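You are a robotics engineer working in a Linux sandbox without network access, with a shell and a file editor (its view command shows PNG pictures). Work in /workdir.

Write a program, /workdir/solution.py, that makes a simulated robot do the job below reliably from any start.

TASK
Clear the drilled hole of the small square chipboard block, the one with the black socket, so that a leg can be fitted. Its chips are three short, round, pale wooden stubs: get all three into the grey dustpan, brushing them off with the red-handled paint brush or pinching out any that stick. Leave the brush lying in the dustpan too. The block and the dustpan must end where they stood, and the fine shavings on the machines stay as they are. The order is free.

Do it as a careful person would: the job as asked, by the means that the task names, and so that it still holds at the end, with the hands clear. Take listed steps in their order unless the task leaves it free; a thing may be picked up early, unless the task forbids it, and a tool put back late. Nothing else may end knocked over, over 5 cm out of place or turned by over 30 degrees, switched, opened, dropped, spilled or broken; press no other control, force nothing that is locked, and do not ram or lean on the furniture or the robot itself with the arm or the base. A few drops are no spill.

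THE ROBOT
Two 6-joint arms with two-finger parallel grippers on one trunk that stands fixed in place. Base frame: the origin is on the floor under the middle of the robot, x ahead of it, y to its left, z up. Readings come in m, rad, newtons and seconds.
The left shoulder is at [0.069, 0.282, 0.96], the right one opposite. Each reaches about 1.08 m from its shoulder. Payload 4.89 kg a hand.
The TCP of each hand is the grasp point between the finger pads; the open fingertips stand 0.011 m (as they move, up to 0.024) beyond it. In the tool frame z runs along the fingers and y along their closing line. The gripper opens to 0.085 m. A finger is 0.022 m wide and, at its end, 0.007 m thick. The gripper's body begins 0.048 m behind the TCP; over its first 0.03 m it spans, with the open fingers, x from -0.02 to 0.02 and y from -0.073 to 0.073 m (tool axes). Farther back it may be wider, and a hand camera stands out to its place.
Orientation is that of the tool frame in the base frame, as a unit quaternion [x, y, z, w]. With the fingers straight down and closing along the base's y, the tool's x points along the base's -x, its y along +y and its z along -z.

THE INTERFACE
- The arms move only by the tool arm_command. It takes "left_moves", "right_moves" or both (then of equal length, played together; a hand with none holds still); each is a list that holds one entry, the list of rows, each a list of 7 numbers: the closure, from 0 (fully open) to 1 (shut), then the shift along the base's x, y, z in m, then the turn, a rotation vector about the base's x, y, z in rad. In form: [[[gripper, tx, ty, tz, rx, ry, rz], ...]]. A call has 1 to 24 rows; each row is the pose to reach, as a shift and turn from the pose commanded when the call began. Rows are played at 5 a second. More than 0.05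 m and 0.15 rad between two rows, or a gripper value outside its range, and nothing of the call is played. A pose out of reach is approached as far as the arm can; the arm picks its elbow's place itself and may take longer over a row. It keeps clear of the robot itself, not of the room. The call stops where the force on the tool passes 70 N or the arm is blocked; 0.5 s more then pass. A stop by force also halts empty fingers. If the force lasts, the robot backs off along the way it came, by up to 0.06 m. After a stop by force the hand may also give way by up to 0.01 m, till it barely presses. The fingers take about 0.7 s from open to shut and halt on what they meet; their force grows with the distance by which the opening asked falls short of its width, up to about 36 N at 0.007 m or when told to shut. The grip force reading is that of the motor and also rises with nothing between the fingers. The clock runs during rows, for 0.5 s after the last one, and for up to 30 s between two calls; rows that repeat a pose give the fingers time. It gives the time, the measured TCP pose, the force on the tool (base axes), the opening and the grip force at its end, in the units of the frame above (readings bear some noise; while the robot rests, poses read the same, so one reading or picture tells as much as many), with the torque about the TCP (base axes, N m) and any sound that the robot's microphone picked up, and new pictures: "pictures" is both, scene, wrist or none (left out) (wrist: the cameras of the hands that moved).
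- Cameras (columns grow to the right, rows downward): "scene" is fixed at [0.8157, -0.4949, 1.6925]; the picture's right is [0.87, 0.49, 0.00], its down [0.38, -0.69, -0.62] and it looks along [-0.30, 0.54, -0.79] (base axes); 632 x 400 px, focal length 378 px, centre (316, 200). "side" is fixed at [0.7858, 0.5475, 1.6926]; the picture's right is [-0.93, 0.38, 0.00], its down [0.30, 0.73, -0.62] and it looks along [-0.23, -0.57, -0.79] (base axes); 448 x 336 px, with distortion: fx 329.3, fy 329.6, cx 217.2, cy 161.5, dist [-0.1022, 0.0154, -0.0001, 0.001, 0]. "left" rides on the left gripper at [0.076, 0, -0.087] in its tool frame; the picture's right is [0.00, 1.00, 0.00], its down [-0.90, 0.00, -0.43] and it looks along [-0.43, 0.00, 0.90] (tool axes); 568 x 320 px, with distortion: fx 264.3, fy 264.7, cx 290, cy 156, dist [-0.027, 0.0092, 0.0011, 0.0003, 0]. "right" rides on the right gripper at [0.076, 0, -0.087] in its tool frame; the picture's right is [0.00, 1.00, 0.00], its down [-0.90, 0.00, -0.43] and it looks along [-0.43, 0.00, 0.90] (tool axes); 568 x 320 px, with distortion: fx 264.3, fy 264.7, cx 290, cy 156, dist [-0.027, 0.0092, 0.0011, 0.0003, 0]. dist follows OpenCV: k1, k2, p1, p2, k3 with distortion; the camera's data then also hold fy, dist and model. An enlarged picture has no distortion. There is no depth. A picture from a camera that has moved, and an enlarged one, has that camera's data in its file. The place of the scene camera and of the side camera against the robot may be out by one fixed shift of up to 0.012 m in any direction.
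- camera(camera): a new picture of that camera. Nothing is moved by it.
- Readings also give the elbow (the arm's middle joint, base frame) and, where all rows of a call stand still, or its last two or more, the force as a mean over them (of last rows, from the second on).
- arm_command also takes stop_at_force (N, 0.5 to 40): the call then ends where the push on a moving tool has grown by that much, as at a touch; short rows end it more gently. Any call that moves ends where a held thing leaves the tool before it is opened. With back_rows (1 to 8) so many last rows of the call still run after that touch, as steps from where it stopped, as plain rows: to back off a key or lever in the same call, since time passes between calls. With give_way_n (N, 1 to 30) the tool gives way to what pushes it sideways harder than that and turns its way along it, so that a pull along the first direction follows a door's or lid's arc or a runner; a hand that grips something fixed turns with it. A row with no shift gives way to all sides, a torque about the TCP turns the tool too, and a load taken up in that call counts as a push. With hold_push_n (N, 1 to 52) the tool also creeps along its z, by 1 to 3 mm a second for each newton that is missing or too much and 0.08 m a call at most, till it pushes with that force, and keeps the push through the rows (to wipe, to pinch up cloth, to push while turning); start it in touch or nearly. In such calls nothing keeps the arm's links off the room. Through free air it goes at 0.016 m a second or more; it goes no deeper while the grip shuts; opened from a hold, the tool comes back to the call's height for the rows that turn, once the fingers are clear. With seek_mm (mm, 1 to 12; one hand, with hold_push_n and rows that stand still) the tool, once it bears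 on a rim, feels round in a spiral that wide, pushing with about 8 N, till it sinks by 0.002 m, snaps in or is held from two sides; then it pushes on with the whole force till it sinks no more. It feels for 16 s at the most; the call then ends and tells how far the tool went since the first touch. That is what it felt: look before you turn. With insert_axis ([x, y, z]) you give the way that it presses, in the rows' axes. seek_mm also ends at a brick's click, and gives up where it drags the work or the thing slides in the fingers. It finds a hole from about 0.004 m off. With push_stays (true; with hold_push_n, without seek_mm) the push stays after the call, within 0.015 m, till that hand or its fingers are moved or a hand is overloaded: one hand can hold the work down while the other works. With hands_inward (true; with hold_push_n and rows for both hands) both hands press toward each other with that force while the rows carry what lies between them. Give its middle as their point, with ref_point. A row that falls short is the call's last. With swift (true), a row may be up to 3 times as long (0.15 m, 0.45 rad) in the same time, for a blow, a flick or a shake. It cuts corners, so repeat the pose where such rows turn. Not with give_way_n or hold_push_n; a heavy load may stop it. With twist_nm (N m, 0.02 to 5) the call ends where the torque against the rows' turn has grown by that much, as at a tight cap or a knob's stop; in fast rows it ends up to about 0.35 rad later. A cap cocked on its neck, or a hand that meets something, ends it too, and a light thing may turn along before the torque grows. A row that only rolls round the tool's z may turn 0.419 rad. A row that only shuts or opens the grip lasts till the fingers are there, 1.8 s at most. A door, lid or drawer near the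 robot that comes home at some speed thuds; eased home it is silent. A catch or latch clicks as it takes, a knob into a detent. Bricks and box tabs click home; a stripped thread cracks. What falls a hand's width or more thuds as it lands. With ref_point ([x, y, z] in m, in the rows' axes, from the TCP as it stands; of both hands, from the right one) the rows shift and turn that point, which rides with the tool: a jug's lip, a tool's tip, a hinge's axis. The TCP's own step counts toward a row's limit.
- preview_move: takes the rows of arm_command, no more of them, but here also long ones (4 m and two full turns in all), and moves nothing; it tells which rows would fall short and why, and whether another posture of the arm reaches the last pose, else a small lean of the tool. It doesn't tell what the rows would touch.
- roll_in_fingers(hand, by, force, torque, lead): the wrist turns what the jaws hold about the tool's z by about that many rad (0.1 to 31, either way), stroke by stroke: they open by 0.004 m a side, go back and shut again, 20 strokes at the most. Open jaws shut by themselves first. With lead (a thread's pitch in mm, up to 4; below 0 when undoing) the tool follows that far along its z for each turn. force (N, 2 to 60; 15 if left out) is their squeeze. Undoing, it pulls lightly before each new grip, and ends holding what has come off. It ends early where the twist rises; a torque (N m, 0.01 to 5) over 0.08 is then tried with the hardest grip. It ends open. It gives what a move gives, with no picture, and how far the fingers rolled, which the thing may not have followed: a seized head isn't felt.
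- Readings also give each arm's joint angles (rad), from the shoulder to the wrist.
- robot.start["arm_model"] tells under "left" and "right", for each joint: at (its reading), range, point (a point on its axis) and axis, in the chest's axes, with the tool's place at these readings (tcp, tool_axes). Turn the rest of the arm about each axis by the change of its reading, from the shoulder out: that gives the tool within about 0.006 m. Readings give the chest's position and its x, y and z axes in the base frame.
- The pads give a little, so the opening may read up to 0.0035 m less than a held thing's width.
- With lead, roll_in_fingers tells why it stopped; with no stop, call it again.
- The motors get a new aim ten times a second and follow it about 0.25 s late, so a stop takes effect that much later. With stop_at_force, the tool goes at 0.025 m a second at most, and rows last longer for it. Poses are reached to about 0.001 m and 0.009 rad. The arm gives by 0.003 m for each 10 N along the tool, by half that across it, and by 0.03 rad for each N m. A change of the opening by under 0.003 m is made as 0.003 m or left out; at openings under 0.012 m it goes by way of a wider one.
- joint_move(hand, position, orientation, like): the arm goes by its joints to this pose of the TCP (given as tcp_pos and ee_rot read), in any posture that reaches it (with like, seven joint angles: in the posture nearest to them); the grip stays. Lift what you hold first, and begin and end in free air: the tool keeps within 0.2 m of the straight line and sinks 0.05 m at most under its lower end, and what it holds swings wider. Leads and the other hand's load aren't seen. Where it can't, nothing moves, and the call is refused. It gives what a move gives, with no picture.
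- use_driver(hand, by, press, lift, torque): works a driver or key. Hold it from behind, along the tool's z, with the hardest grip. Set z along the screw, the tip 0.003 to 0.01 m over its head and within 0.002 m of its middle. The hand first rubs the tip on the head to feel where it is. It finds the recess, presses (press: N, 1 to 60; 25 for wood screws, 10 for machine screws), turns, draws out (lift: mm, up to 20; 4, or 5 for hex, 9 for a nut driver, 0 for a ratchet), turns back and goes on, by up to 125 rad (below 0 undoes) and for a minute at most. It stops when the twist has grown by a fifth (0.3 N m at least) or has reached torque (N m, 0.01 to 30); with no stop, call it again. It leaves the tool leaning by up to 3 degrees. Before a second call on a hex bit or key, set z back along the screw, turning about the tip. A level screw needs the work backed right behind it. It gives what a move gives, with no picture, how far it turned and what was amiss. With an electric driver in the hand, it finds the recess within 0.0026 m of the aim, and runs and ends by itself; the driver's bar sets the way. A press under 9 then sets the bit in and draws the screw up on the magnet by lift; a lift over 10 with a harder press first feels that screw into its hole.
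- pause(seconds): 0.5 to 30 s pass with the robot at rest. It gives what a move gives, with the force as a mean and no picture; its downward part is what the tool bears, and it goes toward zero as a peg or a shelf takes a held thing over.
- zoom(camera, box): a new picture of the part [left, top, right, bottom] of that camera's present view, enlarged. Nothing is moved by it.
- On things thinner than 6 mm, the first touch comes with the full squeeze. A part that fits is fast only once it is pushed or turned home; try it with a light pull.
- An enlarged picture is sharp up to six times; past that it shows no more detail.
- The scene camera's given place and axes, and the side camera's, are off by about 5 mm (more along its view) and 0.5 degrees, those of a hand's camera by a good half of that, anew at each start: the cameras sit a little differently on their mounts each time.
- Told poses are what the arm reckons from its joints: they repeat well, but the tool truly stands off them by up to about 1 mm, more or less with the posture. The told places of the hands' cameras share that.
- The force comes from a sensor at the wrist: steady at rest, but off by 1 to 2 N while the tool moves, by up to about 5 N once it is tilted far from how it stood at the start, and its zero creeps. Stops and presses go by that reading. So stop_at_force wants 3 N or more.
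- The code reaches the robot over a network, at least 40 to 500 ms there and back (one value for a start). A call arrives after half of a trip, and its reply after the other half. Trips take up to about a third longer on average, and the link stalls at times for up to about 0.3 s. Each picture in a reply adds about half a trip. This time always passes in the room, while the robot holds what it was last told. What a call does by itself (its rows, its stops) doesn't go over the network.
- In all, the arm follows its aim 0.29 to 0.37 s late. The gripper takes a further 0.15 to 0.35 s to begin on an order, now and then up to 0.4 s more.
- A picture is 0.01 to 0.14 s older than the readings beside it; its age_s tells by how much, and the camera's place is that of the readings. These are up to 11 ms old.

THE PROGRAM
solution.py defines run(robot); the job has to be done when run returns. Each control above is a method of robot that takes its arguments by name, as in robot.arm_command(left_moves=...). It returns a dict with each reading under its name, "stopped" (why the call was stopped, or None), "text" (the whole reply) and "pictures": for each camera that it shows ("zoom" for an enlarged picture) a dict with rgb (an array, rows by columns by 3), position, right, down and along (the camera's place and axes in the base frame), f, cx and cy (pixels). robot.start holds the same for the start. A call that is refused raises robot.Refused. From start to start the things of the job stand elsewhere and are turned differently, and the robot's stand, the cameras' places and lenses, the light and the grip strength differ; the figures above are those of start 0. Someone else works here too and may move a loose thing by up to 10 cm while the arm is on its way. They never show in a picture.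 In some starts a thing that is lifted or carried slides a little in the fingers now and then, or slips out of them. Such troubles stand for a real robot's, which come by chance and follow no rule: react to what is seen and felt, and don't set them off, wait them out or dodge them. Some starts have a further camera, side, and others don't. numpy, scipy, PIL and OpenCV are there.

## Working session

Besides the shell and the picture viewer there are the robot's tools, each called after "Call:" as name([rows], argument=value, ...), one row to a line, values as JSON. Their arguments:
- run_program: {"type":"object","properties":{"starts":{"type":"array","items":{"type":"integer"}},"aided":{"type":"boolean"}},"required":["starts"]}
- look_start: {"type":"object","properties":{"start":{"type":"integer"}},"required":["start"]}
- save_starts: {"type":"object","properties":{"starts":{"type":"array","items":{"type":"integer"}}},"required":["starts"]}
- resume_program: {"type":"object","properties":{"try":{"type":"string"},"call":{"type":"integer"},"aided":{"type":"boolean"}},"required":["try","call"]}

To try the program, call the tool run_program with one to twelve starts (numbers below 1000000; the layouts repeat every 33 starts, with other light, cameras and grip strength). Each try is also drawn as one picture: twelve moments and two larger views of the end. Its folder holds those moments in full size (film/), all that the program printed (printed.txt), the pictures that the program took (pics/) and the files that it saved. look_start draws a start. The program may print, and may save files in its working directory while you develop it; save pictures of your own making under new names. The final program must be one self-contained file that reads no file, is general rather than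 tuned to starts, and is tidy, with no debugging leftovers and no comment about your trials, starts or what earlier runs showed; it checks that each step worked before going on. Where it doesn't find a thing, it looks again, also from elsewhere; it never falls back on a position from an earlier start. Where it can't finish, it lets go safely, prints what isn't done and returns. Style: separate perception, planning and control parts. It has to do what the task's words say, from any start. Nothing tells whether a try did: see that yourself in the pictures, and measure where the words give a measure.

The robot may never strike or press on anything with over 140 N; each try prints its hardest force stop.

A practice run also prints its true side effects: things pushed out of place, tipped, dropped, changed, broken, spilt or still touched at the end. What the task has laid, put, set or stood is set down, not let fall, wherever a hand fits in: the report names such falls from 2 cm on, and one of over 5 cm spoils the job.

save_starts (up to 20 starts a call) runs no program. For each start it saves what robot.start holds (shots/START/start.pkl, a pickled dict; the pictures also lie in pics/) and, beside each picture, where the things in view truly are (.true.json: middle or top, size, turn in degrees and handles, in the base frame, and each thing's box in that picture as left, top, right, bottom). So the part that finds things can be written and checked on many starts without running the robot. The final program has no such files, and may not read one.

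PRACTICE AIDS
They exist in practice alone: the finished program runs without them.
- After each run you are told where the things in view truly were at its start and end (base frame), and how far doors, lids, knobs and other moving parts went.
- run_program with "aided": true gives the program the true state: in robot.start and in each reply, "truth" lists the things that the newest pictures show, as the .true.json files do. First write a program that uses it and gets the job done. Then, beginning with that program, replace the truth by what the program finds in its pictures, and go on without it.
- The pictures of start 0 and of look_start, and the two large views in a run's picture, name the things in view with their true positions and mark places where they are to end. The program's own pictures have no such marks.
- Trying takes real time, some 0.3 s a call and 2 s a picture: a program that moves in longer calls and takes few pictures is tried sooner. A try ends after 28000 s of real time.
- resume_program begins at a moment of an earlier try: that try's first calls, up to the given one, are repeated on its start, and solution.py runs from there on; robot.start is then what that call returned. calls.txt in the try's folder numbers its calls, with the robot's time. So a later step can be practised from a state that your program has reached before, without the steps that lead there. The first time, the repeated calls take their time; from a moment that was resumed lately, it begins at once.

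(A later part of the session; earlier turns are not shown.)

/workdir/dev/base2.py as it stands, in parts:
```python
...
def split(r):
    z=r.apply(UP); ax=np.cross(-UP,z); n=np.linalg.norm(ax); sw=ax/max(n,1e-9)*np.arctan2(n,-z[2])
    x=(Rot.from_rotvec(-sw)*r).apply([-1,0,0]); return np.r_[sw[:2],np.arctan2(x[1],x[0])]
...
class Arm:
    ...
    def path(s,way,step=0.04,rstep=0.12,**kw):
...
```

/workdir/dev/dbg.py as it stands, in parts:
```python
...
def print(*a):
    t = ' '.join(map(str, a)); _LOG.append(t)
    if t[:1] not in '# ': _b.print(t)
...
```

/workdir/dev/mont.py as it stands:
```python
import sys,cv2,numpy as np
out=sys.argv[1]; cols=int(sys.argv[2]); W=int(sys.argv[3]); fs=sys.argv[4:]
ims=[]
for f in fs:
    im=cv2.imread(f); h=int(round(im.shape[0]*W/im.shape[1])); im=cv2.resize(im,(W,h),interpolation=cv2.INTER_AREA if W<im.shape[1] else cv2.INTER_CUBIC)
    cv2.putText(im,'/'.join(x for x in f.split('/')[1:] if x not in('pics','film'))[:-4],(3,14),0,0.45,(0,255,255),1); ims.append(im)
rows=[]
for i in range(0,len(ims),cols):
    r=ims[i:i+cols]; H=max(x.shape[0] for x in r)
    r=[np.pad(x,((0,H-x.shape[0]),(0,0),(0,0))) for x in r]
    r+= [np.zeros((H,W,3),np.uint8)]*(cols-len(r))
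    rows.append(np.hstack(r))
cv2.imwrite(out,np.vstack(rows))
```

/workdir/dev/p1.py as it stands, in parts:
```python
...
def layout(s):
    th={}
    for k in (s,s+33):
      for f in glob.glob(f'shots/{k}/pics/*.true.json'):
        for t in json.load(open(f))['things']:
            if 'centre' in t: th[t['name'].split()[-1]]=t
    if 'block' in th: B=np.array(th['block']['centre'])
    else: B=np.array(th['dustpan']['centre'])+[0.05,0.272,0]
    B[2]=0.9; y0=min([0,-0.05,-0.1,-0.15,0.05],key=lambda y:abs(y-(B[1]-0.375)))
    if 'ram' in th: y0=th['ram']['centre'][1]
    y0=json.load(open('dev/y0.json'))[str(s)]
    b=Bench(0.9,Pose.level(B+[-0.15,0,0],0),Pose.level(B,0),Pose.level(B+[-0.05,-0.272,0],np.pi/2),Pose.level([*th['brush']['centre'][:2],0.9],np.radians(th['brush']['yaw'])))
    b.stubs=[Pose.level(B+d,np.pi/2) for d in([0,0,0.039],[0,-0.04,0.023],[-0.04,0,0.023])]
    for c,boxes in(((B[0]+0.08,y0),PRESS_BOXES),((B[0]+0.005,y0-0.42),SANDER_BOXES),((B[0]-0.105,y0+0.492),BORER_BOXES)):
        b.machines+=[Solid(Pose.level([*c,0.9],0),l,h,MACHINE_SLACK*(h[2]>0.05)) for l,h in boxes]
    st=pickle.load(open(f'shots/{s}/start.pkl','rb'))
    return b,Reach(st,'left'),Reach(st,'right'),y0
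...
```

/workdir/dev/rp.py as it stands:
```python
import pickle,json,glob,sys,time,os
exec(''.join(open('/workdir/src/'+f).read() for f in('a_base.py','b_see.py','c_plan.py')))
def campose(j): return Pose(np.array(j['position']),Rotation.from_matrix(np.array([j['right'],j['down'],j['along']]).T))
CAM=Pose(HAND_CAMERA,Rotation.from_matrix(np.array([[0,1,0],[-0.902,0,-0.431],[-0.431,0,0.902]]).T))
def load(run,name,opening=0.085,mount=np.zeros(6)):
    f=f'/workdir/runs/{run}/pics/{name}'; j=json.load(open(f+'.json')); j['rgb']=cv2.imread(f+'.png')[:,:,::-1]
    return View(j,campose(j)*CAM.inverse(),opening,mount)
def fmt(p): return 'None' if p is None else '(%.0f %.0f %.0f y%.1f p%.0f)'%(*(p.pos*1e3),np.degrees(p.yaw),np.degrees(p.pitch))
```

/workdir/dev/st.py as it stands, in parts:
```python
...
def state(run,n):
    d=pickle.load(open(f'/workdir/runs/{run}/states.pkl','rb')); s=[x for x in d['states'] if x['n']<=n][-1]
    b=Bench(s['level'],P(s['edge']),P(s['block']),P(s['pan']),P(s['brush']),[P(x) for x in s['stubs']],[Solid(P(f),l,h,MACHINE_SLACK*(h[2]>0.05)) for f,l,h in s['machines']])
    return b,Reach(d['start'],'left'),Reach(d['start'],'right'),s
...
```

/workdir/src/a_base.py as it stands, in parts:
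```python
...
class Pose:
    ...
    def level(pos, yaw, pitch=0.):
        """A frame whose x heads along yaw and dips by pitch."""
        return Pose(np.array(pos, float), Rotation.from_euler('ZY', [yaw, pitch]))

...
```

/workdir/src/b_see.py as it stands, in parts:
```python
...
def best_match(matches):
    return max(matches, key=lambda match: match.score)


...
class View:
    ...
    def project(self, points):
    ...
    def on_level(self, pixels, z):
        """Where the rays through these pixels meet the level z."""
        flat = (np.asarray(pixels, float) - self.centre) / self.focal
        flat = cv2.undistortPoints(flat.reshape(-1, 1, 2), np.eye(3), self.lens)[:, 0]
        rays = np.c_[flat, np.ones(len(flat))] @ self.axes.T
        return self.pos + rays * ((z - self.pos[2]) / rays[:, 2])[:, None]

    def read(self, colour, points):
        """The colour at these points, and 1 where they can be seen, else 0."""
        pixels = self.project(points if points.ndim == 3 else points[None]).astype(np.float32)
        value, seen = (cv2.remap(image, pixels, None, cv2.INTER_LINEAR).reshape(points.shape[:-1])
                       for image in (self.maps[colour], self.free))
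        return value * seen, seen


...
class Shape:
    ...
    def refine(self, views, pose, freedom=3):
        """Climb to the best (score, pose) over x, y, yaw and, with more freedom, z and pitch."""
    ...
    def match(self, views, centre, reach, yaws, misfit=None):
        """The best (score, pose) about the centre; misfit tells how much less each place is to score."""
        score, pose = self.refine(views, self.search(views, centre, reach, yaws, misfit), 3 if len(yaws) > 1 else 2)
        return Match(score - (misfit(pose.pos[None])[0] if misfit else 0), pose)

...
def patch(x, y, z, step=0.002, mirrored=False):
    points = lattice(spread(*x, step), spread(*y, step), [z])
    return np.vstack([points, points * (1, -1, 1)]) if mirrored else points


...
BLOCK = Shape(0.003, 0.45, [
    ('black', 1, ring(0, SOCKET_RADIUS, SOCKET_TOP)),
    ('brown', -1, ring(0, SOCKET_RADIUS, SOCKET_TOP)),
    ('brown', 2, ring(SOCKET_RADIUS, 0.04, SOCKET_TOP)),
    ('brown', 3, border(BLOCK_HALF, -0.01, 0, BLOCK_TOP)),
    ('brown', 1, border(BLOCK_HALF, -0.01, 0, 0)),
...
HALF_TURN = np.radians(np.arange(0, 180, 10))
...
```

Call:
run_program(starts=[12,18,19,20,21,22,26,29,30,32,46,50], aided=true)

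```text
start 12: the program ran to its end; ended at 293 s after 132 calls; force stops 0; side effects: none; picture: runs/031_start12/film.png
truly, at the start (base frame, m): wooden dowel middle [0.77, 0.267, 0.939], turned -90.0 degrees; dustpan top [0.72, -0.043, 0.905], turned -90.0 degrees; wooden dowel middle [0.77, 0.227, 0.923], turned -90.0 degrees; wooden dowel middle [0.73, 0.267, 0.923], turned -90.0 degrees; oil brush middle [0.813, -0.315, 0.908], turned -155.0 degrees; dustpan middle [0.72, -0.005, 0.932], turned -90.0 degrees; pine filler strip middle [0.665, -0.453, 0.909], turned -93.0 degrees; leg socket middle [0.77, 0.267, 0.925], slid to 0.0 (shut 0.0, open 0.012); leg block middle [0.77, 0.267, 0.909], turned -90.0 degrees; arbor press ram middle [0.98, -0.1, 1.102], slid to -0.0 (shut 0.0, open 0.068); arbor press lever middle [0.961, -0.154, 1.315], turned to -0.0 degrees (shut 0.0, open 70.0)
truly, at the end (base frame, m): wooden dowel middle [0.662, -0.022, 0.908], turned 82.0 degrees; dustpan top [0.719, -0.04, 0.905], turned -90.0 degrees; wooden dowel middle [0.8, -0.064, 0.909], turned 47.0 degrees; wooden dowel middle [0.708, 0.011, 0.908], turned 79.0 degrees; oil brush middle [0.716, -0.067, 0.912], turned -140.0 degrees; pine filler strip middle [0.665, -0.453, 0.909], turned -93.0 degrees
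truly, parts that move: leg socket slides from 0 (shut) to 12 (open) mm: 0 at the start, 0 to 0 on the way, 0 at the end; arbor press ram slides from 0 (shut) to 68 (open) mm: -0 at the start, -0 to -0 on the way, -0 at the end; arbor press lever turns from 0 (shut) to 70 (open) degrees: -0 at the start, -0 to -0 on the way, -0 at the end; hinge borer lever turns from 0 (shut) to 45 (open) degrees: -0 at the start, -0 to -0 on the way, -0 at the end; hinge borer switch turns from 0 (shut) to 50 (open) degrees: -0 at the start, -0 to -0 on the way, -0 at the end; cup bit turns from 0 (shut) to 360 (open) degrees: 0 at the start, 0 to 0 on the way, 0 at the end; hinge borer head slides from 0 (shut) to 75 (open) mm: -0 at the start, -0 to -0 on the way, -0 at the end; sanding disc turns from 0 (shut) to 360 (open) degrees: 0 at the start, 0 to 0 on the way, 0 at the end
The stubs and the brush lie in the dustpan.

start 18: the program ran to its end; ended at 336 s after 149 calls; force stops 0; side effects: none; picture: runs/031_start18/film.png
truly, at the start (base frame, m): wooden dowel middle [0.72, 0.234, 0.939], turned -90.0 degrees; dustpan top [0.67, -0.076, 0.905], turned -90.0 degrees; wooden dowel middle [0.72, 0.194, 0.923], turned -90.0 degrees; wooden dowel middle [0.68, 0.234, 0.923], turned -90.0 degrees; oil brush middle [0.809, -0.299, 0.908], turned 18.0 degrees; leg socket middle [0.72, 0.234, 0.925], slid to 0.0 (shut 0.0, open 0.012); dustpan middle [0.67, -0.038, 0.932], turned -90.0 degrees; leg block middle [0.72, 0.234, 0.909], turned -90.0 degrees
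truly, at the end (base frame, m): wooden dowel middle [0.57, -0.121, 0.909], turned -57.0 degrees; dustpan top [0.669, -0.077, 0.905], turned -90.0 degrees; wooden dowel middle [0.732, -0.121, 0.909], turned 46.0 degrees; wooden dowel middle [0.637, -0.062, 0.909], turned 104.0 degrees; oil brush middle [0.673, -0.105, 0.913], turned -136.0 degrees; pine filler strip middle [0.615, -0.486, 0.909], turned -93.0 degrees
truly, parts that move: leg socket slides from 0 (shut) to 12 (open) mm: 0 at the start, 0 to 0 on the way, 0 at the end; hinge borer switch turns from 0 (shut) to 50 (open) degrees: -0 at the start, -0 to -0 on the way, -0 at the end; arbor press ram slides from 0 (shut) to 68 (open) mm: -0 at the start, -0 to -0 on the way, -0 at the end; cup bit turns from 0 (shut) to 360 (open) degrees: 0 at the start, 0 to 0 on the way, 0 at the end; sanding disc turns from 0 (shut) to 360 (open) degrees: 0 at the start, 0 to 0 on the way, 0 at the end; arbor press lever turns from 0 (shut) to 70 (open) degrees: -0 at the start, -0 to -0 on the way, -0 at the end; disc sander switch turns from 0 (shut) to 50 (open) degrees: -0 at the start, -0 to -0 on the way, -0 at the end
Setback: the thing is not where it was seen.
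The stubs and the brush lie in the dustpan.

start 19: the program ran to its end; ended at 348 s after 148 calls; force stops 0; side effects: none; picture: runs/031_start19/film.png
truly, at the start (base frame, m): wooden dowel middle [0.77, 0.382, 0.939], turned -90.0 degrees; dustpan top [0.72, 0.072, 0.905], turned -90.0 degrees; wooden dowel middle [0.77, 0.342, 0.923], turned -90.0 degrees; wooden dowel middle [0.73, 0.382, 0.923], turned -90.0 degrees; oil brush middle [0.842, -0.175, 0.908], turned 157.0 degrees; leg socket middle [0.77, 0.382, 0.925], slid to 0.0 (shut 0.0, open 0.012); leg block middle [0.77, 0.382, 0.909], turned -90.0 degrees
truly, at the end (base frame, m): wooden dowel middle [0.674, 0.127, 0.908], turned 70.0 degrees; dustpan top [0.72, 0.069, 0.905], turned -90.0 degrees; wooden dowel middle [0.749, 0.072, 0.909], turned 136.0 degrees; wooden dowel middle [0.701, 0.086, 0.909], turned 53.0 degrees; oil brush middle [0.729, 0.023, 0.913], turned -36.0 degrees
truly, parts that move: leg socket slides from 0 (shut) to 12 (open) mm: 0 at the start, 0 to 0 on the way, 0 at the end; hinge borer lever turns from 0 (shut) to 45 (open) degrees: -0 at the start, -0 to -0 on the way, -0 at the end; hinge borer switch turns from 0 (shut) to 50 (open) degrees: -0 at the start, -0 to -0 on the way, -0 at the end; cup bit turns from 0 (shut) to 360 (open) degrees: 0 at the start, 0 to 0 on the way, 0 at the end; hinge borer head slides from 0 (shut) to 75 (open) mm: -0 at the start, -0 to -0 on the way, -0 at the end; arbor press ram slides from 0 (shut) to 68 (open) mm: -0 at the start, -0 to -0 on the way, -0 at the end; sanding disc turns from 0 (shut) to 360 (open) degrees: 0 at the start, 0 to 0 on the way, 0 at the end; arbor press lever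 turns from 0 (shut) to 70 (open) degrees: -0 at the start, -0 to -0 on the way, -0 at the end
The stubs and the brush lie in the dustpan.

start 20: the program ran to its end; ended at 298 s after 127 calls; force stops 0; side effects: none; picture: runs/031_start20/film.png
truly, at the start (base frame, m): wooden dowel middle [0.72, 0.308, 0.939], turned -90.0 degrees; dustpan top [0.67, -0.002, 0.905], turned -90.0 degrees; wooden dowel middle [0.72, 0.268, 0.923], turned -90.0 degrees; wooden dowel middle [0.68, 0.308, 0.923], turned -90.0 degrees; oil brush middle [0.857, -0.201, 0.908], turned 2.0 degrees; dustpan middle [0.67, 0.036, 0.932], turned -90.0 degrees; leg socket middle [0.72, 0.308, 0.925], slid to 0.0 (shut 0.0, open 0.012); leg block middle [0.72, 0.308, 0.909], turned -90.0 degrees
truly, at the end (base frame, m): wooden dowel middle [0.58, 0.005, 0.909], turned 98.0 degrees; dustpan top [0.67, -0.004, 0.905], turned -90.0 degrees; wooden dowel middle [0.67, 0.03, 0.908], turned 91.0 degrees; wooden dowel middle [0.637, 0.01, 0.909], turned 101.0 degrees; oil brush middle [0.669, -0.031, 0.912], turned -138.0 degrees; pine filler strip middle [0.615, -0.412, 0.909], turned -93.0 degrees; leg socket middle [0.72, 0.308, 0.925], slid to 0.0 (shut 0.0, open 0.012); leg block middle [0.72, 0.308, 0.909], turned -90.0 degrees
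truly, parts that move: leg socket slides from 0 (shut) to 12 (open) mm: 0 at the start, 0 to 0 on the way, 0 at the end; hinge borer switch turns from 0 (shut) to 50 (open) degrees: -0 at the start, -0 to -0 on the way, -0 at the end; cup bit turns from 0 (shut) to 360 (open) degrees: 0 at the start, 0 to 0 on the way, 0 at the end; arbor press ram slides from 0 (shut) to 68 (open) mm: -0 at the start, -0 to -0 on the way, -0 at the end; sanding disc turns from 0 (shut) to 360 (open) degrees: 0 at the start, 0 to 0 on the way, 0 at the end; disc sander switch turns from 0 (shut) to 50 (open) degrees: -0 at the start, -0 to -0 on the way, -0 at the end; arbor press lever turns from 0 (shut) to 70 (open) degrees: -0 at the start, -0 to -0 on the way, -0 at the end
The stubs and the brush lie in the dustpan.

start 21: the program ran to its end; ended at 279 s after 127 calls; force stops 0; side effects: none; picture: runs/031_start21/film.png
truly, at the start (base frame, m): wooden dowel middle [0.82, 0.337, 0.939], turned -90.0 degrees; dustpan top [0.77, 0.027, 0.905], turned -90.0 degrees; wooden dowel middle [0.82, 0.297, 0.923], turned -90.0 degrees; wooden dowel middle [0.78, 0.337, 0.923], turned -90.0 degrees; oil brush middle [0.902, -0.2, 0.908], turned -17.0 degrees; dustpan middle [0.77, 0.065, 0.932], turned -90.0 degrees; pine filler strip middle [0.715, -0.383, 0.909], turned -93.0 degrees
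truly, at the end (base frame, m): wooden dowel middle [0.68, 0.019, 0.909], turned 22.0 degrees; dustpan top [0.772, 0.026, 0.905], turned -90.0 degrees; wooden dowel middle [0.773, 0.059, 0.908], turned 90.0 degrees; wooden dowel middle [0.731, 0.085, 0.908], turned 92.0 degrees; oil brush middle [0.773, -0.002, 0.912], turned -139.0 degrees; pine filler strip middle [0.715, -0.383, 0.909], turned -93.0 degrees
truly, parts that move: leg socket slides from 0 (shut) to 12 (open) mm: 0 at the start, 0 to 0 on the way, 0 at the end; hinge borer lever turns from 0 (shut) to 45 (open) degrees: -0 at the start, -0 to -0 on the way, -0 at the end; hinge borer switch turns from 0 (shut) to 50 (open) degrees: -0 at the start, -0 to -0 on the way, -0 at the end; cup bit turns from 0 (shut) to 360 (open) degrees: 0 at the start, 0 to 0 on the way, 0 at the end; hinge borer head slides from 0 (shut) to 75 (open) mm: -0 at the start, -0 to -0 on the way, -0 at the end; arbor press ram slides from 0 (shut) to 68 (open) mm: -0 at the start, -0 to -0 on the way, -0 at the end; sanding disc turns from 0 (shut) to 360 (open) degrees: 0 at the start, 0 to 0 on the way, 0 at the end; arbor press lever turns from 0 (shut) to 70 (open) degrees: -0 at the start, -0 to -0 on the way, -0 at the end
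The stubs and the brush lie in the dustpan.

start 22: the program ran to its end; ended at 281 s after 128 calls; force stops 0; side effects: none; picture: runs/031_start22/film.png
truly, at the start (base frame, m): wooden dowel middle [0.77, 0.354, 0.939], turned -90.0 degrees; dustpan top [0.72, 0.044, 0.905], turned -90.0 degrees; wooden dowel middle [0.77, 0.314, 0.923], turned -90.0 degrees; wooden dowel middle [0.73, 0.354, 0.923], turned -90.0 degrees; oil brush middle [0.849, -0.21, 0.908], turned -19.0 degrees; leg socket middle [0.77, 0.354, 0.925], slid to 0.0 (shut 0.0, open 0.012); leg block middle [0.77, 0.354, 0.909], turned -90.0 degrees; dustpan middle [0.72, 0.082, 0.932], turned -90.0 degrees; pine filler strip middle [0.665, -0.366, 0.909], turned -93.0 degrees
truly, at the end (base frame, m): wooden dowel middle [0.655, 0.071, 0.908], turned 122.0 degrees; dustpan top [0.717, 0.042, 0.905], turned -91.0 degrees; wooden dowel middle [0.717, 0.075, 0.908], turned 90.0 degrees; wooden dowel middle [0.675, 0.098, 0.908], turned 92.0 degrees; oil brush middle [0.716, 0.016, 0.912], turned -139.0 degrees; pine filler strip middle [0.665, -0.366, 0.909], turned -93.0 degrees
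truly, parts that move: leg socket slides from 0 (shut) to 12 (open) mm: 0 at the start, 0 to 0 on the way, 0 at the end; hinge borer switch turns from 0 (shut) to 50 (open) degrees: -0 at the start, -0 to -0 on the way, -0 at the end; cup bit turns from 0 (shut) to 360 (open) degrees: 0 at the start, 0 to 0 on the way, 0 at the end; arbor press ram slides from 0 (shut) to 68 (open) mm: -0 at the start, -0 to -0 on the way, -0 at the end; sanding disc turns from 0 (shut) to 360 (open) degrees: 0 at the start, 0 to 0 on the way, 0 at the end; arbor press lever turns from 0 (shut) to 70 (open) degrees: -0 at the start, -0 to -0 on the way, -0 at the end; disc sander switch turns from 0 (shut) to 50 (open) degrees: -0 at the start, -0 to -0 on the way, -0 at the end
The stubs and the brush lie in the dustpan.

start 26: the program ran to its end; ended at 345 s after 131 calls; force stops 0; side effects: none; picture: runs/031_start26/film.png
truly, at the start (base frame, m): wooden dowel middle [0.82, 0.327, 0.939], turned -90.0 degrees; dustpan top [0.77, 0.017, 0.905], turned -90.0 degrees; wooden dowel middle [0.82, 0.287, 0.923], turned -90.0 degrees; wooden dowel middle [0.78, 0.327, 0.923], turned -90.0 degrees; oil brush middle [0.783, -0.203, 0.908], turned 159.0 degrees; leg socket middle [0.82, 0.327, 0.925], slid to 0.0 (shut 0.0, open 0.012); leg block middle [0.82, 0.327, 0.909], turned -90.0 degrees
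truly, at the end (base frame, m): wooden dowel middle [0.701, 0.028, 0.909], turned -78.0 degrees; dustpan top [0.767, 0.018, 0.905], turned -91.0 degrees; wooden dowel middle [0.769, 0.051, 0.908], turned 89.0 degrees; wooden dowel middle [0.732, 0.025, 0.909], turned 104.0 degrees; oil brush middle [0.762, -0.013, 0.913], turned -140.0 degrees
truly, parts that move: leg socket slides from 0 (shut) to 12 (open) mm: 0 at the start, 0 to 0 on the way, 0 at the end; hinge borer switch turns from 0 (shut) to 50 (open) degrees: -0 at the start, -0 to -0 on the way, -0 at the end; cup bit turns from 0 (shut) to 360 (open) degrees: 0 at the start, 0 to 0 on the way, 0 at the end; hinge borer head slides from 0 (shut) to 75 (open) mm: -0 at the start, -0 to -0 on the way, -0 at the end; arbor press ram slides from 0 (shut) to 68 (open) mm: -0 at the start, -0 to -0 on the way, -0 at the end; sanding disc turns from 0 (shut) to 360 (open) degrees: 0 at the start, 0 to 0 on the way, 0 at the end; arbor press lever turns from 0 (shut) to 70 (open) degrees: -0 at the start, -0 to -0 on the way, -0 at the end; disc sander switch turns from 0 (shut) to 50 (open) degrees: -0 at the start, -0 to -0 on the way, -0 at the end
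The stubs and the brush lie in the dustpan.

start 29: the program ran to its end; ended at 299 s after 130 calls; force stops 0; side effects: none; picture: runs/031_start29/film.png
truly, at the start (base frame, m): wooden dowel middle [0.82, 0.322, 0.939], turned -90.0 degrees; dustpan top [0.77, 0.012, 0.905], turned -90.0 degrees; wooden dowel middle [0.82, 0.282, 0.923], turned -90.0 degrees; wooden dowel middle [0.78, 0.322, 0.923], turned -90.0 degrees; oil brush middle [0.913, -0.207, 0.908], turned 175.0 degrees; dustpan middle [0.77, 0.05, 0.932], turned -90.0 degrees; leg socket middle [0.82, 0.322, 0.925], slid to 0.0 (shut 0.0, open 0.012); leg block middle [0.82, 0.322, 0.909], turned -90.0 degrees
truly, at the end (base frame, m): wooden dowel middle [0.692, 0.061, 0.908], turned -130.0 degrees; dustpan top [0.769, 0.012, 0.905], turned -90.0 degrees; wooden dowel middle [0.697, -0.003, 0.909], turned 47.0 degrees; wooden dowel middle [0.741, 0.021, 0.909], turned 101.0 degrees; oil brush middle [0.766, -0.015, 0.912], turned -140.0 degrees; pine filler strip middle [0.715, -0.398, 0.909], turned -93.0 degrees
truly, parts that move: leg socket slides from 0 (shut) to 12 (open) mm: 0 at the start, 0 to 0 on the way, 0 at the end; hinge borer switch turns from 0 (shut) to 50 (open) degrees: -0 at the start, -0 to -0 on the way, -0 at the end; cup bit turns from 0 (shut) to 360 (open) degrees: 0 at the start, 0 to 0 on the way, 0 at the end; arbor press ram slides from 0 (shut) to 68 (open) mm: -0 at the start, -0 to -0 on the way, -0 at the end; hinge borer head slides from 0 (shut) to 75 (open) mm: -0 at the start, -0 to -0 on the way, -0 at the end; sanding disc turns from 0 (shut) to 360 (open) degrees: 0 at the start, 0 to 0 on the way, 0 at the end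; arbor press lever turns from 0 (shut) to 70 (open) degrees: -0 at the start, -0 to -0 on the way, -0 at the end; disc sander switch turns from 0 (shut) to 50 (open) degrees: -0 at the start, -0 to -0 on the way, -0 at the end
The stubs and the brush lie in the dustpan.

start 30: the program ran to its end; ended at 25 s after 10 calls; force stops 0; side effects: none; picture: runs/031_start30/film.png
truly, at the start (base frame, m): wooden dowel middle [0.82, 0.313, 0.939], turned -90.0 degrees; dustpan top [0.77, 0.003, 0.905], turned -90.0 degrees; wooden dowel middle [0.82, 0.273, 0.923], turned -90.0 degrees; wooden dowel middle [0.78, 0.313, 0.923], turned -90.0 degrees; oil brush middle [0.851, -0.221, 0.908], turned 11.0 degrees; dustpan middle [0.77, 0.041, 0.932], turned -90.0 degrees; pine filler strip middle [0.715, -0.407, 0.909], turned -93.0 degrees; leg socket middle [0.82, 0.313, 0.925], slid to 0.0 (shut 0.0, open 0.012); leg block middle [0.82, 0.313, 0.909], turned -90.0 degrees
truly, at the end (base frame, m): wooden dowel middle [0.82, 0.313, 0.939], turned -90.0 degrees; dustpan top [0.77, 0.003, 0.905], turned -90.0 degrees; wooden dowel middle [0.82, 0.273, 0.923], turned -90.0 degrees; wooden dowel middle [0.78, 0.313, 0.923], turned -90.0 degrees; oil brush middle [0.851, -0.221, 0.908], turned 11.0 degrees; pine filler strip middle [0.715, -0.407, 0.909], turned -93.0 degrees
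truly, parts that move: leg socket slides from 0 (shut) to 12 (open) mm: 0 at the start, 0 to 0 on the way, 0 at the end; hinge borer lever turns from 0 (shut) to 45 (open) degrees: -0 at the start, -0 to -0 on the way, -0 at the end
Not done: nothing was cleared, since the block was not found.

start 32: the program ran to its end; ended at 26 s after 10 calls; force stops 0; side effects: none; picture: runs/031_start32/film.png
truly, at the start (base frame, m): wooden dowel middle [0.77, 0.36, 0.939], turned -90.0 degrees; dustpan top [0.72, 0.05, 0.905], turned -90.0 degrees; wooden dowel middle [0.77, 0.32, 0.923], turned -90.0 degrees; wooden dowel middle [0.73, 0.36, 0.923], turned -90.0 degrees; oil brush middle [0.712, -0.133, 0.908], turned -5.0 degrees; leg socket middle [0.77, 0.36, 0.925], slid to 0.0 (shut 0.0, open 0.012); leg block middle [0.77, 0.36, 0.909], turned -90.0 degrees; dustpan middle [0.72, 0.088, 0.932], turned -90.0 degrees; hinge borer switch middle [0.982, 0.55, 0.994], turned to -0.0 degrees (shut 0.0, open 50.0)
truly, at the end (base frame, m): wooden dowel middle [0.77, 0.36, 0.939], turned -90.0 degrees; dustpan top [0.72, 0.05, 0.905], turned -90.0 degrees; wooden dowel middle [0.77, 0.32, 0.923], turned -90.0 degrees; wooden dowel middle [0.73, 0.36, 0.923], turned -90.0 degrees; oil brush middle [0.712, -0.133, 0.908], turned -5.0 degrees; leg socket middle [0.77, 0.36, 0.925], slid to 0.0 (shut 0.0, open 0.012); leg block middle [0.77, 0.36, 0.909], turned -90.0 degrees; pine filler strip middle [0.665, -0.36, 0.909], turned -93.0 degrees
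truly, parts that move: leg socket slides from 0 (shut) to 12 (open) mm: 0 at the start, 0 to 0 on the way, 0 at the end; hinge borer switch turns from 0 (shut) to 50 (open) degrees: -0 at the start, -0 to -0 on the way, -0 at the end; hinge borer head slides from 0 (shut) to 75 (open) mm: -0 at the start, -0 to -0 on the way, -0 at the end; cup bit turns from 0 (shut) to 360 (open) degrees: 0 at the start, 0 to 0 on the way, 0 at the end; hinge borer lever turns from 0 (shut) to 45 (open) degrees: -0 at the start, -0 to -0 on the way, -0 at the end; arbor press ram slides from 0 (shut) to 68 (open) mm: -0 at the start, -0 to -0 on the way, -0 at the end; hinge borer clamp turns from 0 (shut) to 75 (open) degrees: 75 at the start, 75 to 75 on the way, 75 at the end
Not done: nothing was cleared, since the block was not found.

start 46: the program ran to its end; ended at 331 s after 151 calls; force stops 0; side effects: none; picture: runs/031_start46/film.png
truly, at the start (base frame, m): wooden dowel middle [0.82, 0.316, 0.939], turned -90.0 degrees; dustpan top [0.77, 0.017, 0.905], turned -98.0 degrees; wooden dowel middle [0.82, 0.276, 0.923], turned -90.0 degrees; wooden dowel middle [0.78, 0.316, 0.923], turned -90.0 degrees; oil brush middle [0.963, -0.261, 0.908], turned 172.0 degrees
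truly, at the end (base frame, m): wooden dowel middle [0.73, 0.046, 0.908], turned 94.0 degrees; dustpan top [0.77, 0.018, 0.905], turned -98.0 degrees; wooden dowel middle [0.7, 0.029, 0.909], turned 128.0 degrees; wooden dowel middle [0.771, 0.072, 0.908], turned 90.0 degrees; oil brush middle [0.765, -0.007, 0.912], turned -147.0 degrees
truly, parts that move: leg socket slides from 0 (shut) to 12 (open) mm: 0 at the start, 0 to 0 on the way, 0 at the end; hinge borer switch turns from 0 (shut) to 50 (open) degrees: -0 at the start, -0 to -0 on the way, -0 at the end; cup bit turns from 0 (shut) to 360 (open) degrees: 0 at the start, 0 to 0 on the way, 0 at the end; arbor press ram slides from 0 (shut) to 68 (open) mm: -0 at the start, -0 to -0 on the way, -0 at the end; hinge borer head slides from 0 (shut) to 75 (open) mm: -0 at the start, -0 to -0 on the way, -0 at the end; sanding disc turns from 0 (shut) to 360 (open) degrees: 0 at the start, 0 to 0 on the way, 0 at the end; arbor press lever turns from 0 (shut) to 70 (open) degrees: -0 at the start, -0 to -0 on the way, -0 at the end; disc sander switch turns from 0 (shut) to 50 (open) degrees: -0 at the start, -0 to -0 on the way, -0 at the end
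Setback: the thing is not where it was seen.
The stubs and the brush lie in the dustpan.

start 50: the program ran to its end; ended at 317 s after 128 calls; force stops 0; side effects: none; picture: runs/031_start50/film.png
truly, at the start (base frame, m): wooden dowel middle [0.77, 0.35, 0.939], turned -90.0 degrees; dustpan top [0.72, 0.04, 0.905], turned -90.0 degrees; wooden dowel middle [0.77, 0.31, 0.923], turned -90.0 degrees; wooden dowel middle [0.73, 0.35, 0.923], turned -90.0 degrees; oil brush middle [0.885, -0.263, 0.908], turned 2.0 degrees; dustpan middle [0.72, 0.078, 0.932], turned -90.0 degrees; pine filler strip middle [0.665, -0.37, 0.909], turned -93.0 degrees
truly, at the end (base frame, m): wooden dowel middle [0.625, 0.031, 0.909], turned 29.0 degrees; dustpan top [0.718, 0.045, 0.905], turned -90.0 degrees; wooden dowel middle [0.671, 0.045, 0.909], turned 91.0 degrees; wooden dowel middle [0.733, 0.06, 0.909], turned 159.0 degrees; oil brush middle [0.732, 0.019, 0.912], turned -138.0 degrees; pine filler strip middle [0.665, -0.37, 0.909], turned -93.0 degrees
truly, parts that move: leg socket slides from 0 (shut) to 12 (open) mm: 0 at the start, 0 to 0 on the way, 0 at the end; hinge borer lever turns from 0 (shut) to 45 (open) degrees: -0 at the start, -0 to -0 on the way, -0 at the end; hinge borer switch turns from 0 (shut) to 50 (open) degrees: -0 at the start, -0 to -0 on the way, -0 at the end; cup bit turns from 0 (shut) to 360 (open) degrees: 0 at the start, 0 to 0 on the way, 0 at the end; hinge borer head slides from 0 (shut) to 75 (open) mm: -0 at the start, -0 to -0 on the way, -0 at the end; arbor press ram slides from 0 (shut) to 68 (open) mm: -0 at the start, -0 to -0 on the way, -0 at the end; sanding disc turns from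 0 (shut) to 360 (open) degrees: 0 at the start, 0 to 0 on the way, 0 at the end; arbor press lever turns from 0 (shut) to 70 (open) degrees: -0 at the start, -0 to -0 on the way, -0 at the end
The stubs and the brush lie in the dustpan.
```

```bash
cd /workdir; python3 dev/mont.py /tmp/m.png 3 400 $(ls runs/031_start30/pics/0*_left.png | sed -n 2,4p) $(ls runs/031_start32/pics/0*_left.png | sed -n 2,4p); cat > /tmp/t.py <<'E'
exec(open('dev/rp.py').read())
for run in ('031_start30','031_start32','031_start29'):
    for f in sorted(glob.glob(f'runs/{run}/pics/0*_left.png'))[1:4]:
        v=load(run,os.path.basename(f)[:-4])
        ms=[BLOCK.match([v], v.on_level([v.centre], z)[0], 0.35, HALF_TURN) for z in v.pos[2] - np.arange(0.2, 0.6, 0.025)]
        m=best_match(ms); print(f[5:],np.round(v.pos*1e3),'%.2f'%m.score,fmt(m.pose))
E
python3 /tmp/t.py
```

```text
031_start30/pics/002_left.png [ 420.  340. 1308.] 0.45 (593 275 883 y-0.2 p-0)
031_start30/pics/005_left.png [ 540.  340. 1309.] 0.41 (809 315 909 y-0.3 p-0)
031_start30/pics/008_left.png [ 499.  140. 1308.] 0.28 (667 140 758 y0.1 p-0)
031_start32/pics/002_left.png [ 502.  451. 1253.] 0.26 (759 364 903 y0.2 p-0)
031_start32/pics/005_left.png [ 622.  451. 1253.] 0.40 (767 366 903 y-3.4 p-0)
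031_start32/pics/008_left.png [ 582.  252. 1252.] 0.37 (763 358 902 y0.3 p-0)
031_start29/pics/002_left.png [ 404.  376. 1256.] 0.58 (802 318 906 y89.6 p-0)
031_start29/pics/005_left.png [ 649.  373. 1256.] 0.67 (814 322 906 y-1.4 p-0)
031_start29/pics/007_left.png [ 805.  398. 1129.] 0.68 (818 326 904 y-0.3 p-0)
```

View /tmp/m.png

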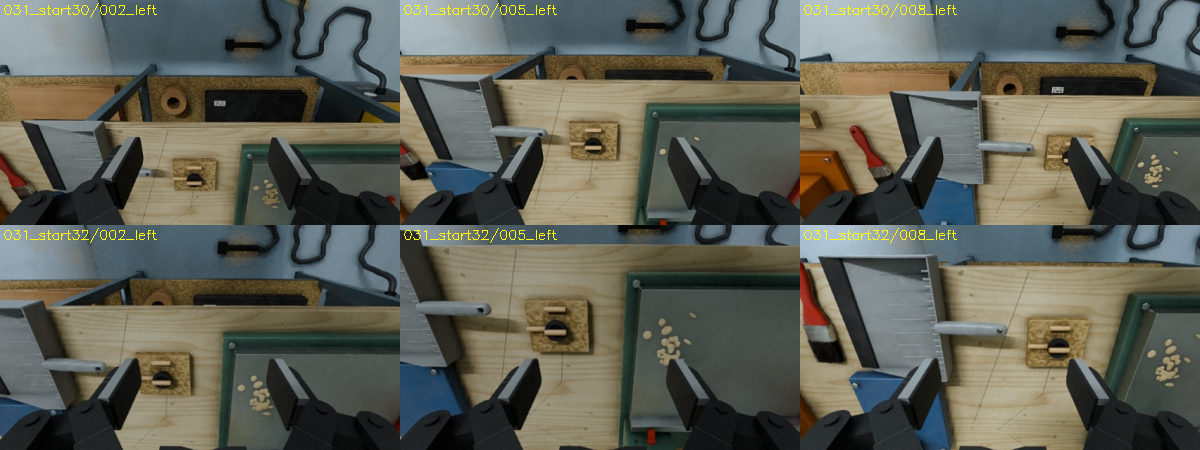

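```bash
cd /workdir; cat > dev/col.py <<'E'
exec(open('dev/rp.py').read())
def logs(rgb):
    log=np.log(cv2.GaussianBlur(rgb.astype(np.float32),(0,0),0.7)+4); return np.dstack([log[...,0]-log[...,1],log[...,1]-log[...,2],log[...,1]])
def at(v,L,pts):
    px=v.project(pts); ok=v.read('wood',pts)[1]>0.99
    return np.median(cv2.remap(L,px[None].astype(np.float32),None,1)[0][ok],axis=0) if ok.sum()>0.5*len(pts) else np.full(3,np.nan)
import re
seen=set()
for d in sorted(glob.glob('runs/0[23]*'),reverse=True):
    s=int(d.split('start')[1])
    if s in seen or not os.path.exists(d+'/states.pkl') and s not in(30,32): continue
    seen.add(s)
    th={}
    for k in (s%33,s%33+33):
        for f in glob.glob(f'shots/{k}/pics/*.true.json'):
            for t in json.load(open(f))['things']:
                if t['name']=='wooden dowel' and t['centre'][2]>0.935: th['T']=t['centre']
    B=np.array([*th['T'][:2],0.9])
    f=sorted(glob.glob(d+'/pics/0*_left.png'))[2]; v=load(d[5:],os.path.basename(f)[:-4]); L=logs(v.rgb)
    red,yellow,light=np.moveaxis(L,-1,0); wood=(0.08<red)&(red<0.35)&(0.2<yellow)&(yellow<0.55)&(light>4)
    lv=np.array([np.median(c[wood]) for c in (red,yellow,light)])
    w=at(v,L,B+patch((-0.12,-0.08),(-0.05,0.05),0)); b=at(v,L,B+patch((0.025,0.045),(-0.045,0.045),0.018))
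    st=at(v,L,B+patch((-0.042,-0.038),(-0.012,0.012),0.026,0.001))
    g=at(v,L,B+patch((0.0,0.1),(0.1,0.3),0)*0+0) 
    print('%3d'%s,'lvl %.2f %.2f %.2f'%tuple(lv),'wood %5.2f %5.2f %5.2f'%tuple(w-lv),'block %5.2f %5.2f %5.2f'%tuple(b-lv),'stub %5.2f %5.2f %5.2f'%tuple(st-lv),'peach %.3f'%((st-lv)[0]-0.33*(st-lv)[1]),'score %.2f'%BLOCK.refine([v],Pose.level(B,0),4).score)
E
python3 dev/col.py | sort -k 20 | awk '{print}' | sort -t' ' -k1,1n
```

```text
  0 lvl 0.17 0.36 4.79 wood -0.00 -0.00 -0.02 block  0.10  0.30 -0.53 stub  0.05  0.01  0.15 peach 0.051 score 0.65
  1 lvl 0.15 0.37 4.77 wood -0.02 -0.06  0.11 block  0.11  0.37 -0.34 stub  0.13  0.25 -0.50 peach 0.043 score 0.67
  2 lvl 0.19 0.32 4.84 wood -0.03 -0.07  0.12 block  0.12  0.33 -0.34 stub  0.13  0.22 -0.43 peach 0.061 score 0.66
  3 lvl 0.18 0.33 4.83 wood  0.00  0.01 -0.08 block  0.10  0.28 -0.34 stub  0.08  0.08 -0.04 peach 0.054 score 0.62
  4 lvl 0.17 0.33 4.82 wood -0.02 -0.04  0.08 block  0.11  0.30 -0.37 stub  0.10  0.14 -0.19 peach 0.054 score 0.66
  5 lvl 0.13 0.28 4.93 wood -0.03 -0.08  0.14 block  0.11  0.31 -0.42 stub  0.07  0.04  0.05 peach 0.055 score 0.66
  6 lvl 0.15 0.34 4.78 wood  0.00  0.01 -0.06 block  0.10  0.29 -0.34 stub  0.08  0.06  0.05 peach 0.059 score 0.65
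  7 lvl 0.15 0.31 4.90 wood -0.02 -0.05  0.10 block  0.10  0.28 -0.43 stub  0.07  0.04  0.07 peach 0.061 score 0.65
  8 lvl 0.12 0.29 4.88 wood -0.03 -0.07  0.14 block  0.10  0.29 -0.47 stub  0.06  0.02  0.13 peach 0.052 score 0.66
  9 lvl 0.17 0.34 4.84 wood -0.02 -0.05  0.09 block  0.11  0.32 -0.52 stub  0.05  0.02  0.12 peach 0.046 score 0.66
 10 lvl 0.17 0.36 4.81 wood -0.02 -0.05  0.10 block  0.11  0.35 -0.39 stub  0.17  0.41 -0.83 peach 0.033 score 0.65
 11 lvl 0.14 0.26 4.78 wood -0.03 -0.07  0.23 block  0.09  0.23 -0.38 stub  0.08  0.09  0.02 peach 0.050 score 0.45
 12 lvl 0.15 0.31 4.85 wood -0.02 -0.06  0.13 block  0.10  0.29 -0.43 stub  0.08  0.06  0.05 peach 0.056 score 0.65
 13 lvl 0.16 0.29 4.85 wood -0.03 -0.06  0.15 block  0.11  0.29 -0.38 stub  0.11  0.16 -0.21 peach 0.056 score 0.61
 14 lvl 0.16 0.33 4.97 wood -0.03 -0.08  0.14 block  0.11  0.34 -0.41 stub  0.07  0.04  0.04 peach 0.053 score 0.67
 16 lvl 0.11 0.30 4.89 wood -0.03 -0.07  0.15 block  0.09  0.26 -0.36 stub  0.11  0.18 -0.31 peach 0.051 score 0.61
 17 lvl 0.19 0.38 4.72 wood -0.01 -0.04  0.08 block  0.11  0.34 -0.47 stub  0.07  0.03  0.11 peach 0.056 score 0.65
 18 lvl 0.17 0.34 4.62 wood -0.00 -0.00 -0.01 block  0.10  0.27 -0.34 stub  0.11  0.15 -0.16 peach 0.065 score 0.64
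 19 lvl 0.21 0.35 4.71 wood -0.02 -0.04  0.11 block  0.10  0.30 -0.53 stub  0.06  0.03  0.16 peach 0.050 score 0.65
 20 lvl 0.12 0.27 4.80 wood -0.01 -0.01  0.02 block  0.10  0.25 -0.45 stub  0.05  0.01  0.15 peach 0.050 score 0.62
 21 lvl 0.16 0.27 4.85 wood -0.02 -0.06  0.11 block  0.10  0.27 -0.35 stub  0.10  0.14 -0.25 peach 0.053 score 0.62
 22 lvl 0.17 0.33 4.91 wood -0.02 -0.05  0.12 block  0.10  0.27 -0.39 stub  0.08  0.08 -0.02 peach 0.056 score 0.62
 23 lvl 0.26 0.38 4.81 wood -0.00 -0.00  0.04 block  0.11  0.31 -0.43 stub  0.05  0.01  0.16 peach 0.043 score 0.64
 24 lvl 0.18 0.39 4.79 wood -0.00 -0.00 -0.02 block  0.11  0.34 -0.39 stub  0.09  0.11 -0.07 peach 0.058 score 0.67
 26 lvl 0.18 0.35 4.91 wood -0.02 -0.05  0.11 block  0.10  0.28 -0.43 stub  0.09  0.11 -0.06 peach 0.057 score 0.65
 27 lvl 0.18 0.34 4.73 wood -0.01 -0.02  0.06 block  0.11  0.31 -0.33 stub  0.13  0.17 -0.33 peach 0.069 score 0.66
 28 lvl 0.18 0.35 4.78 wood -0.01 -0.01  0.03 block  0.10  0.28 -0.30 stub  0.11  0.15 -0.27 peach 0.061 score 0.64
 29 lvl 0.18 0.36 4.87 wood -0.02 -0.06  0.12 block  0.11  0.33 -0.37 stub  0.12  0.21 -0.36 peach 0.056 score 0.68
 30 lvl 0.11 0.31 4.83 wood -0.05 -0.12  0.29 block  0.07  0.17 -0.17 stub  0.04 -0.04  0.25 peach 0.052 score 0.41
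 31 lvl 0.20 0.35 4.72 wood -0.01 -0.02  0.06 block  0.11  0.31 -0.41 stub  0.07  0.04  0.12 peach 0.052 score 0.65
 32 lvl 0.10 0.33 4.65 wood -0.06 -0.17  0.33 block  0.08  0.19 -0.09 stub  0.05  0.00  0.08 peach 0.052 score 0.40
 46 lvl 0.20 0.38 4.76 wood -0.02 -0.06  0.13 block  0.10  0.33 -0.46 stub  0.06  0.04  0.10 peach 0.047 score 0.65
 50 lvl 0.19 0.36 4.85 wood -0.02 -0.04  0.12 block  0.10  0.31 -0.59 stub  0.04  0.00  0.18 peach 0.041 score 0.64
```

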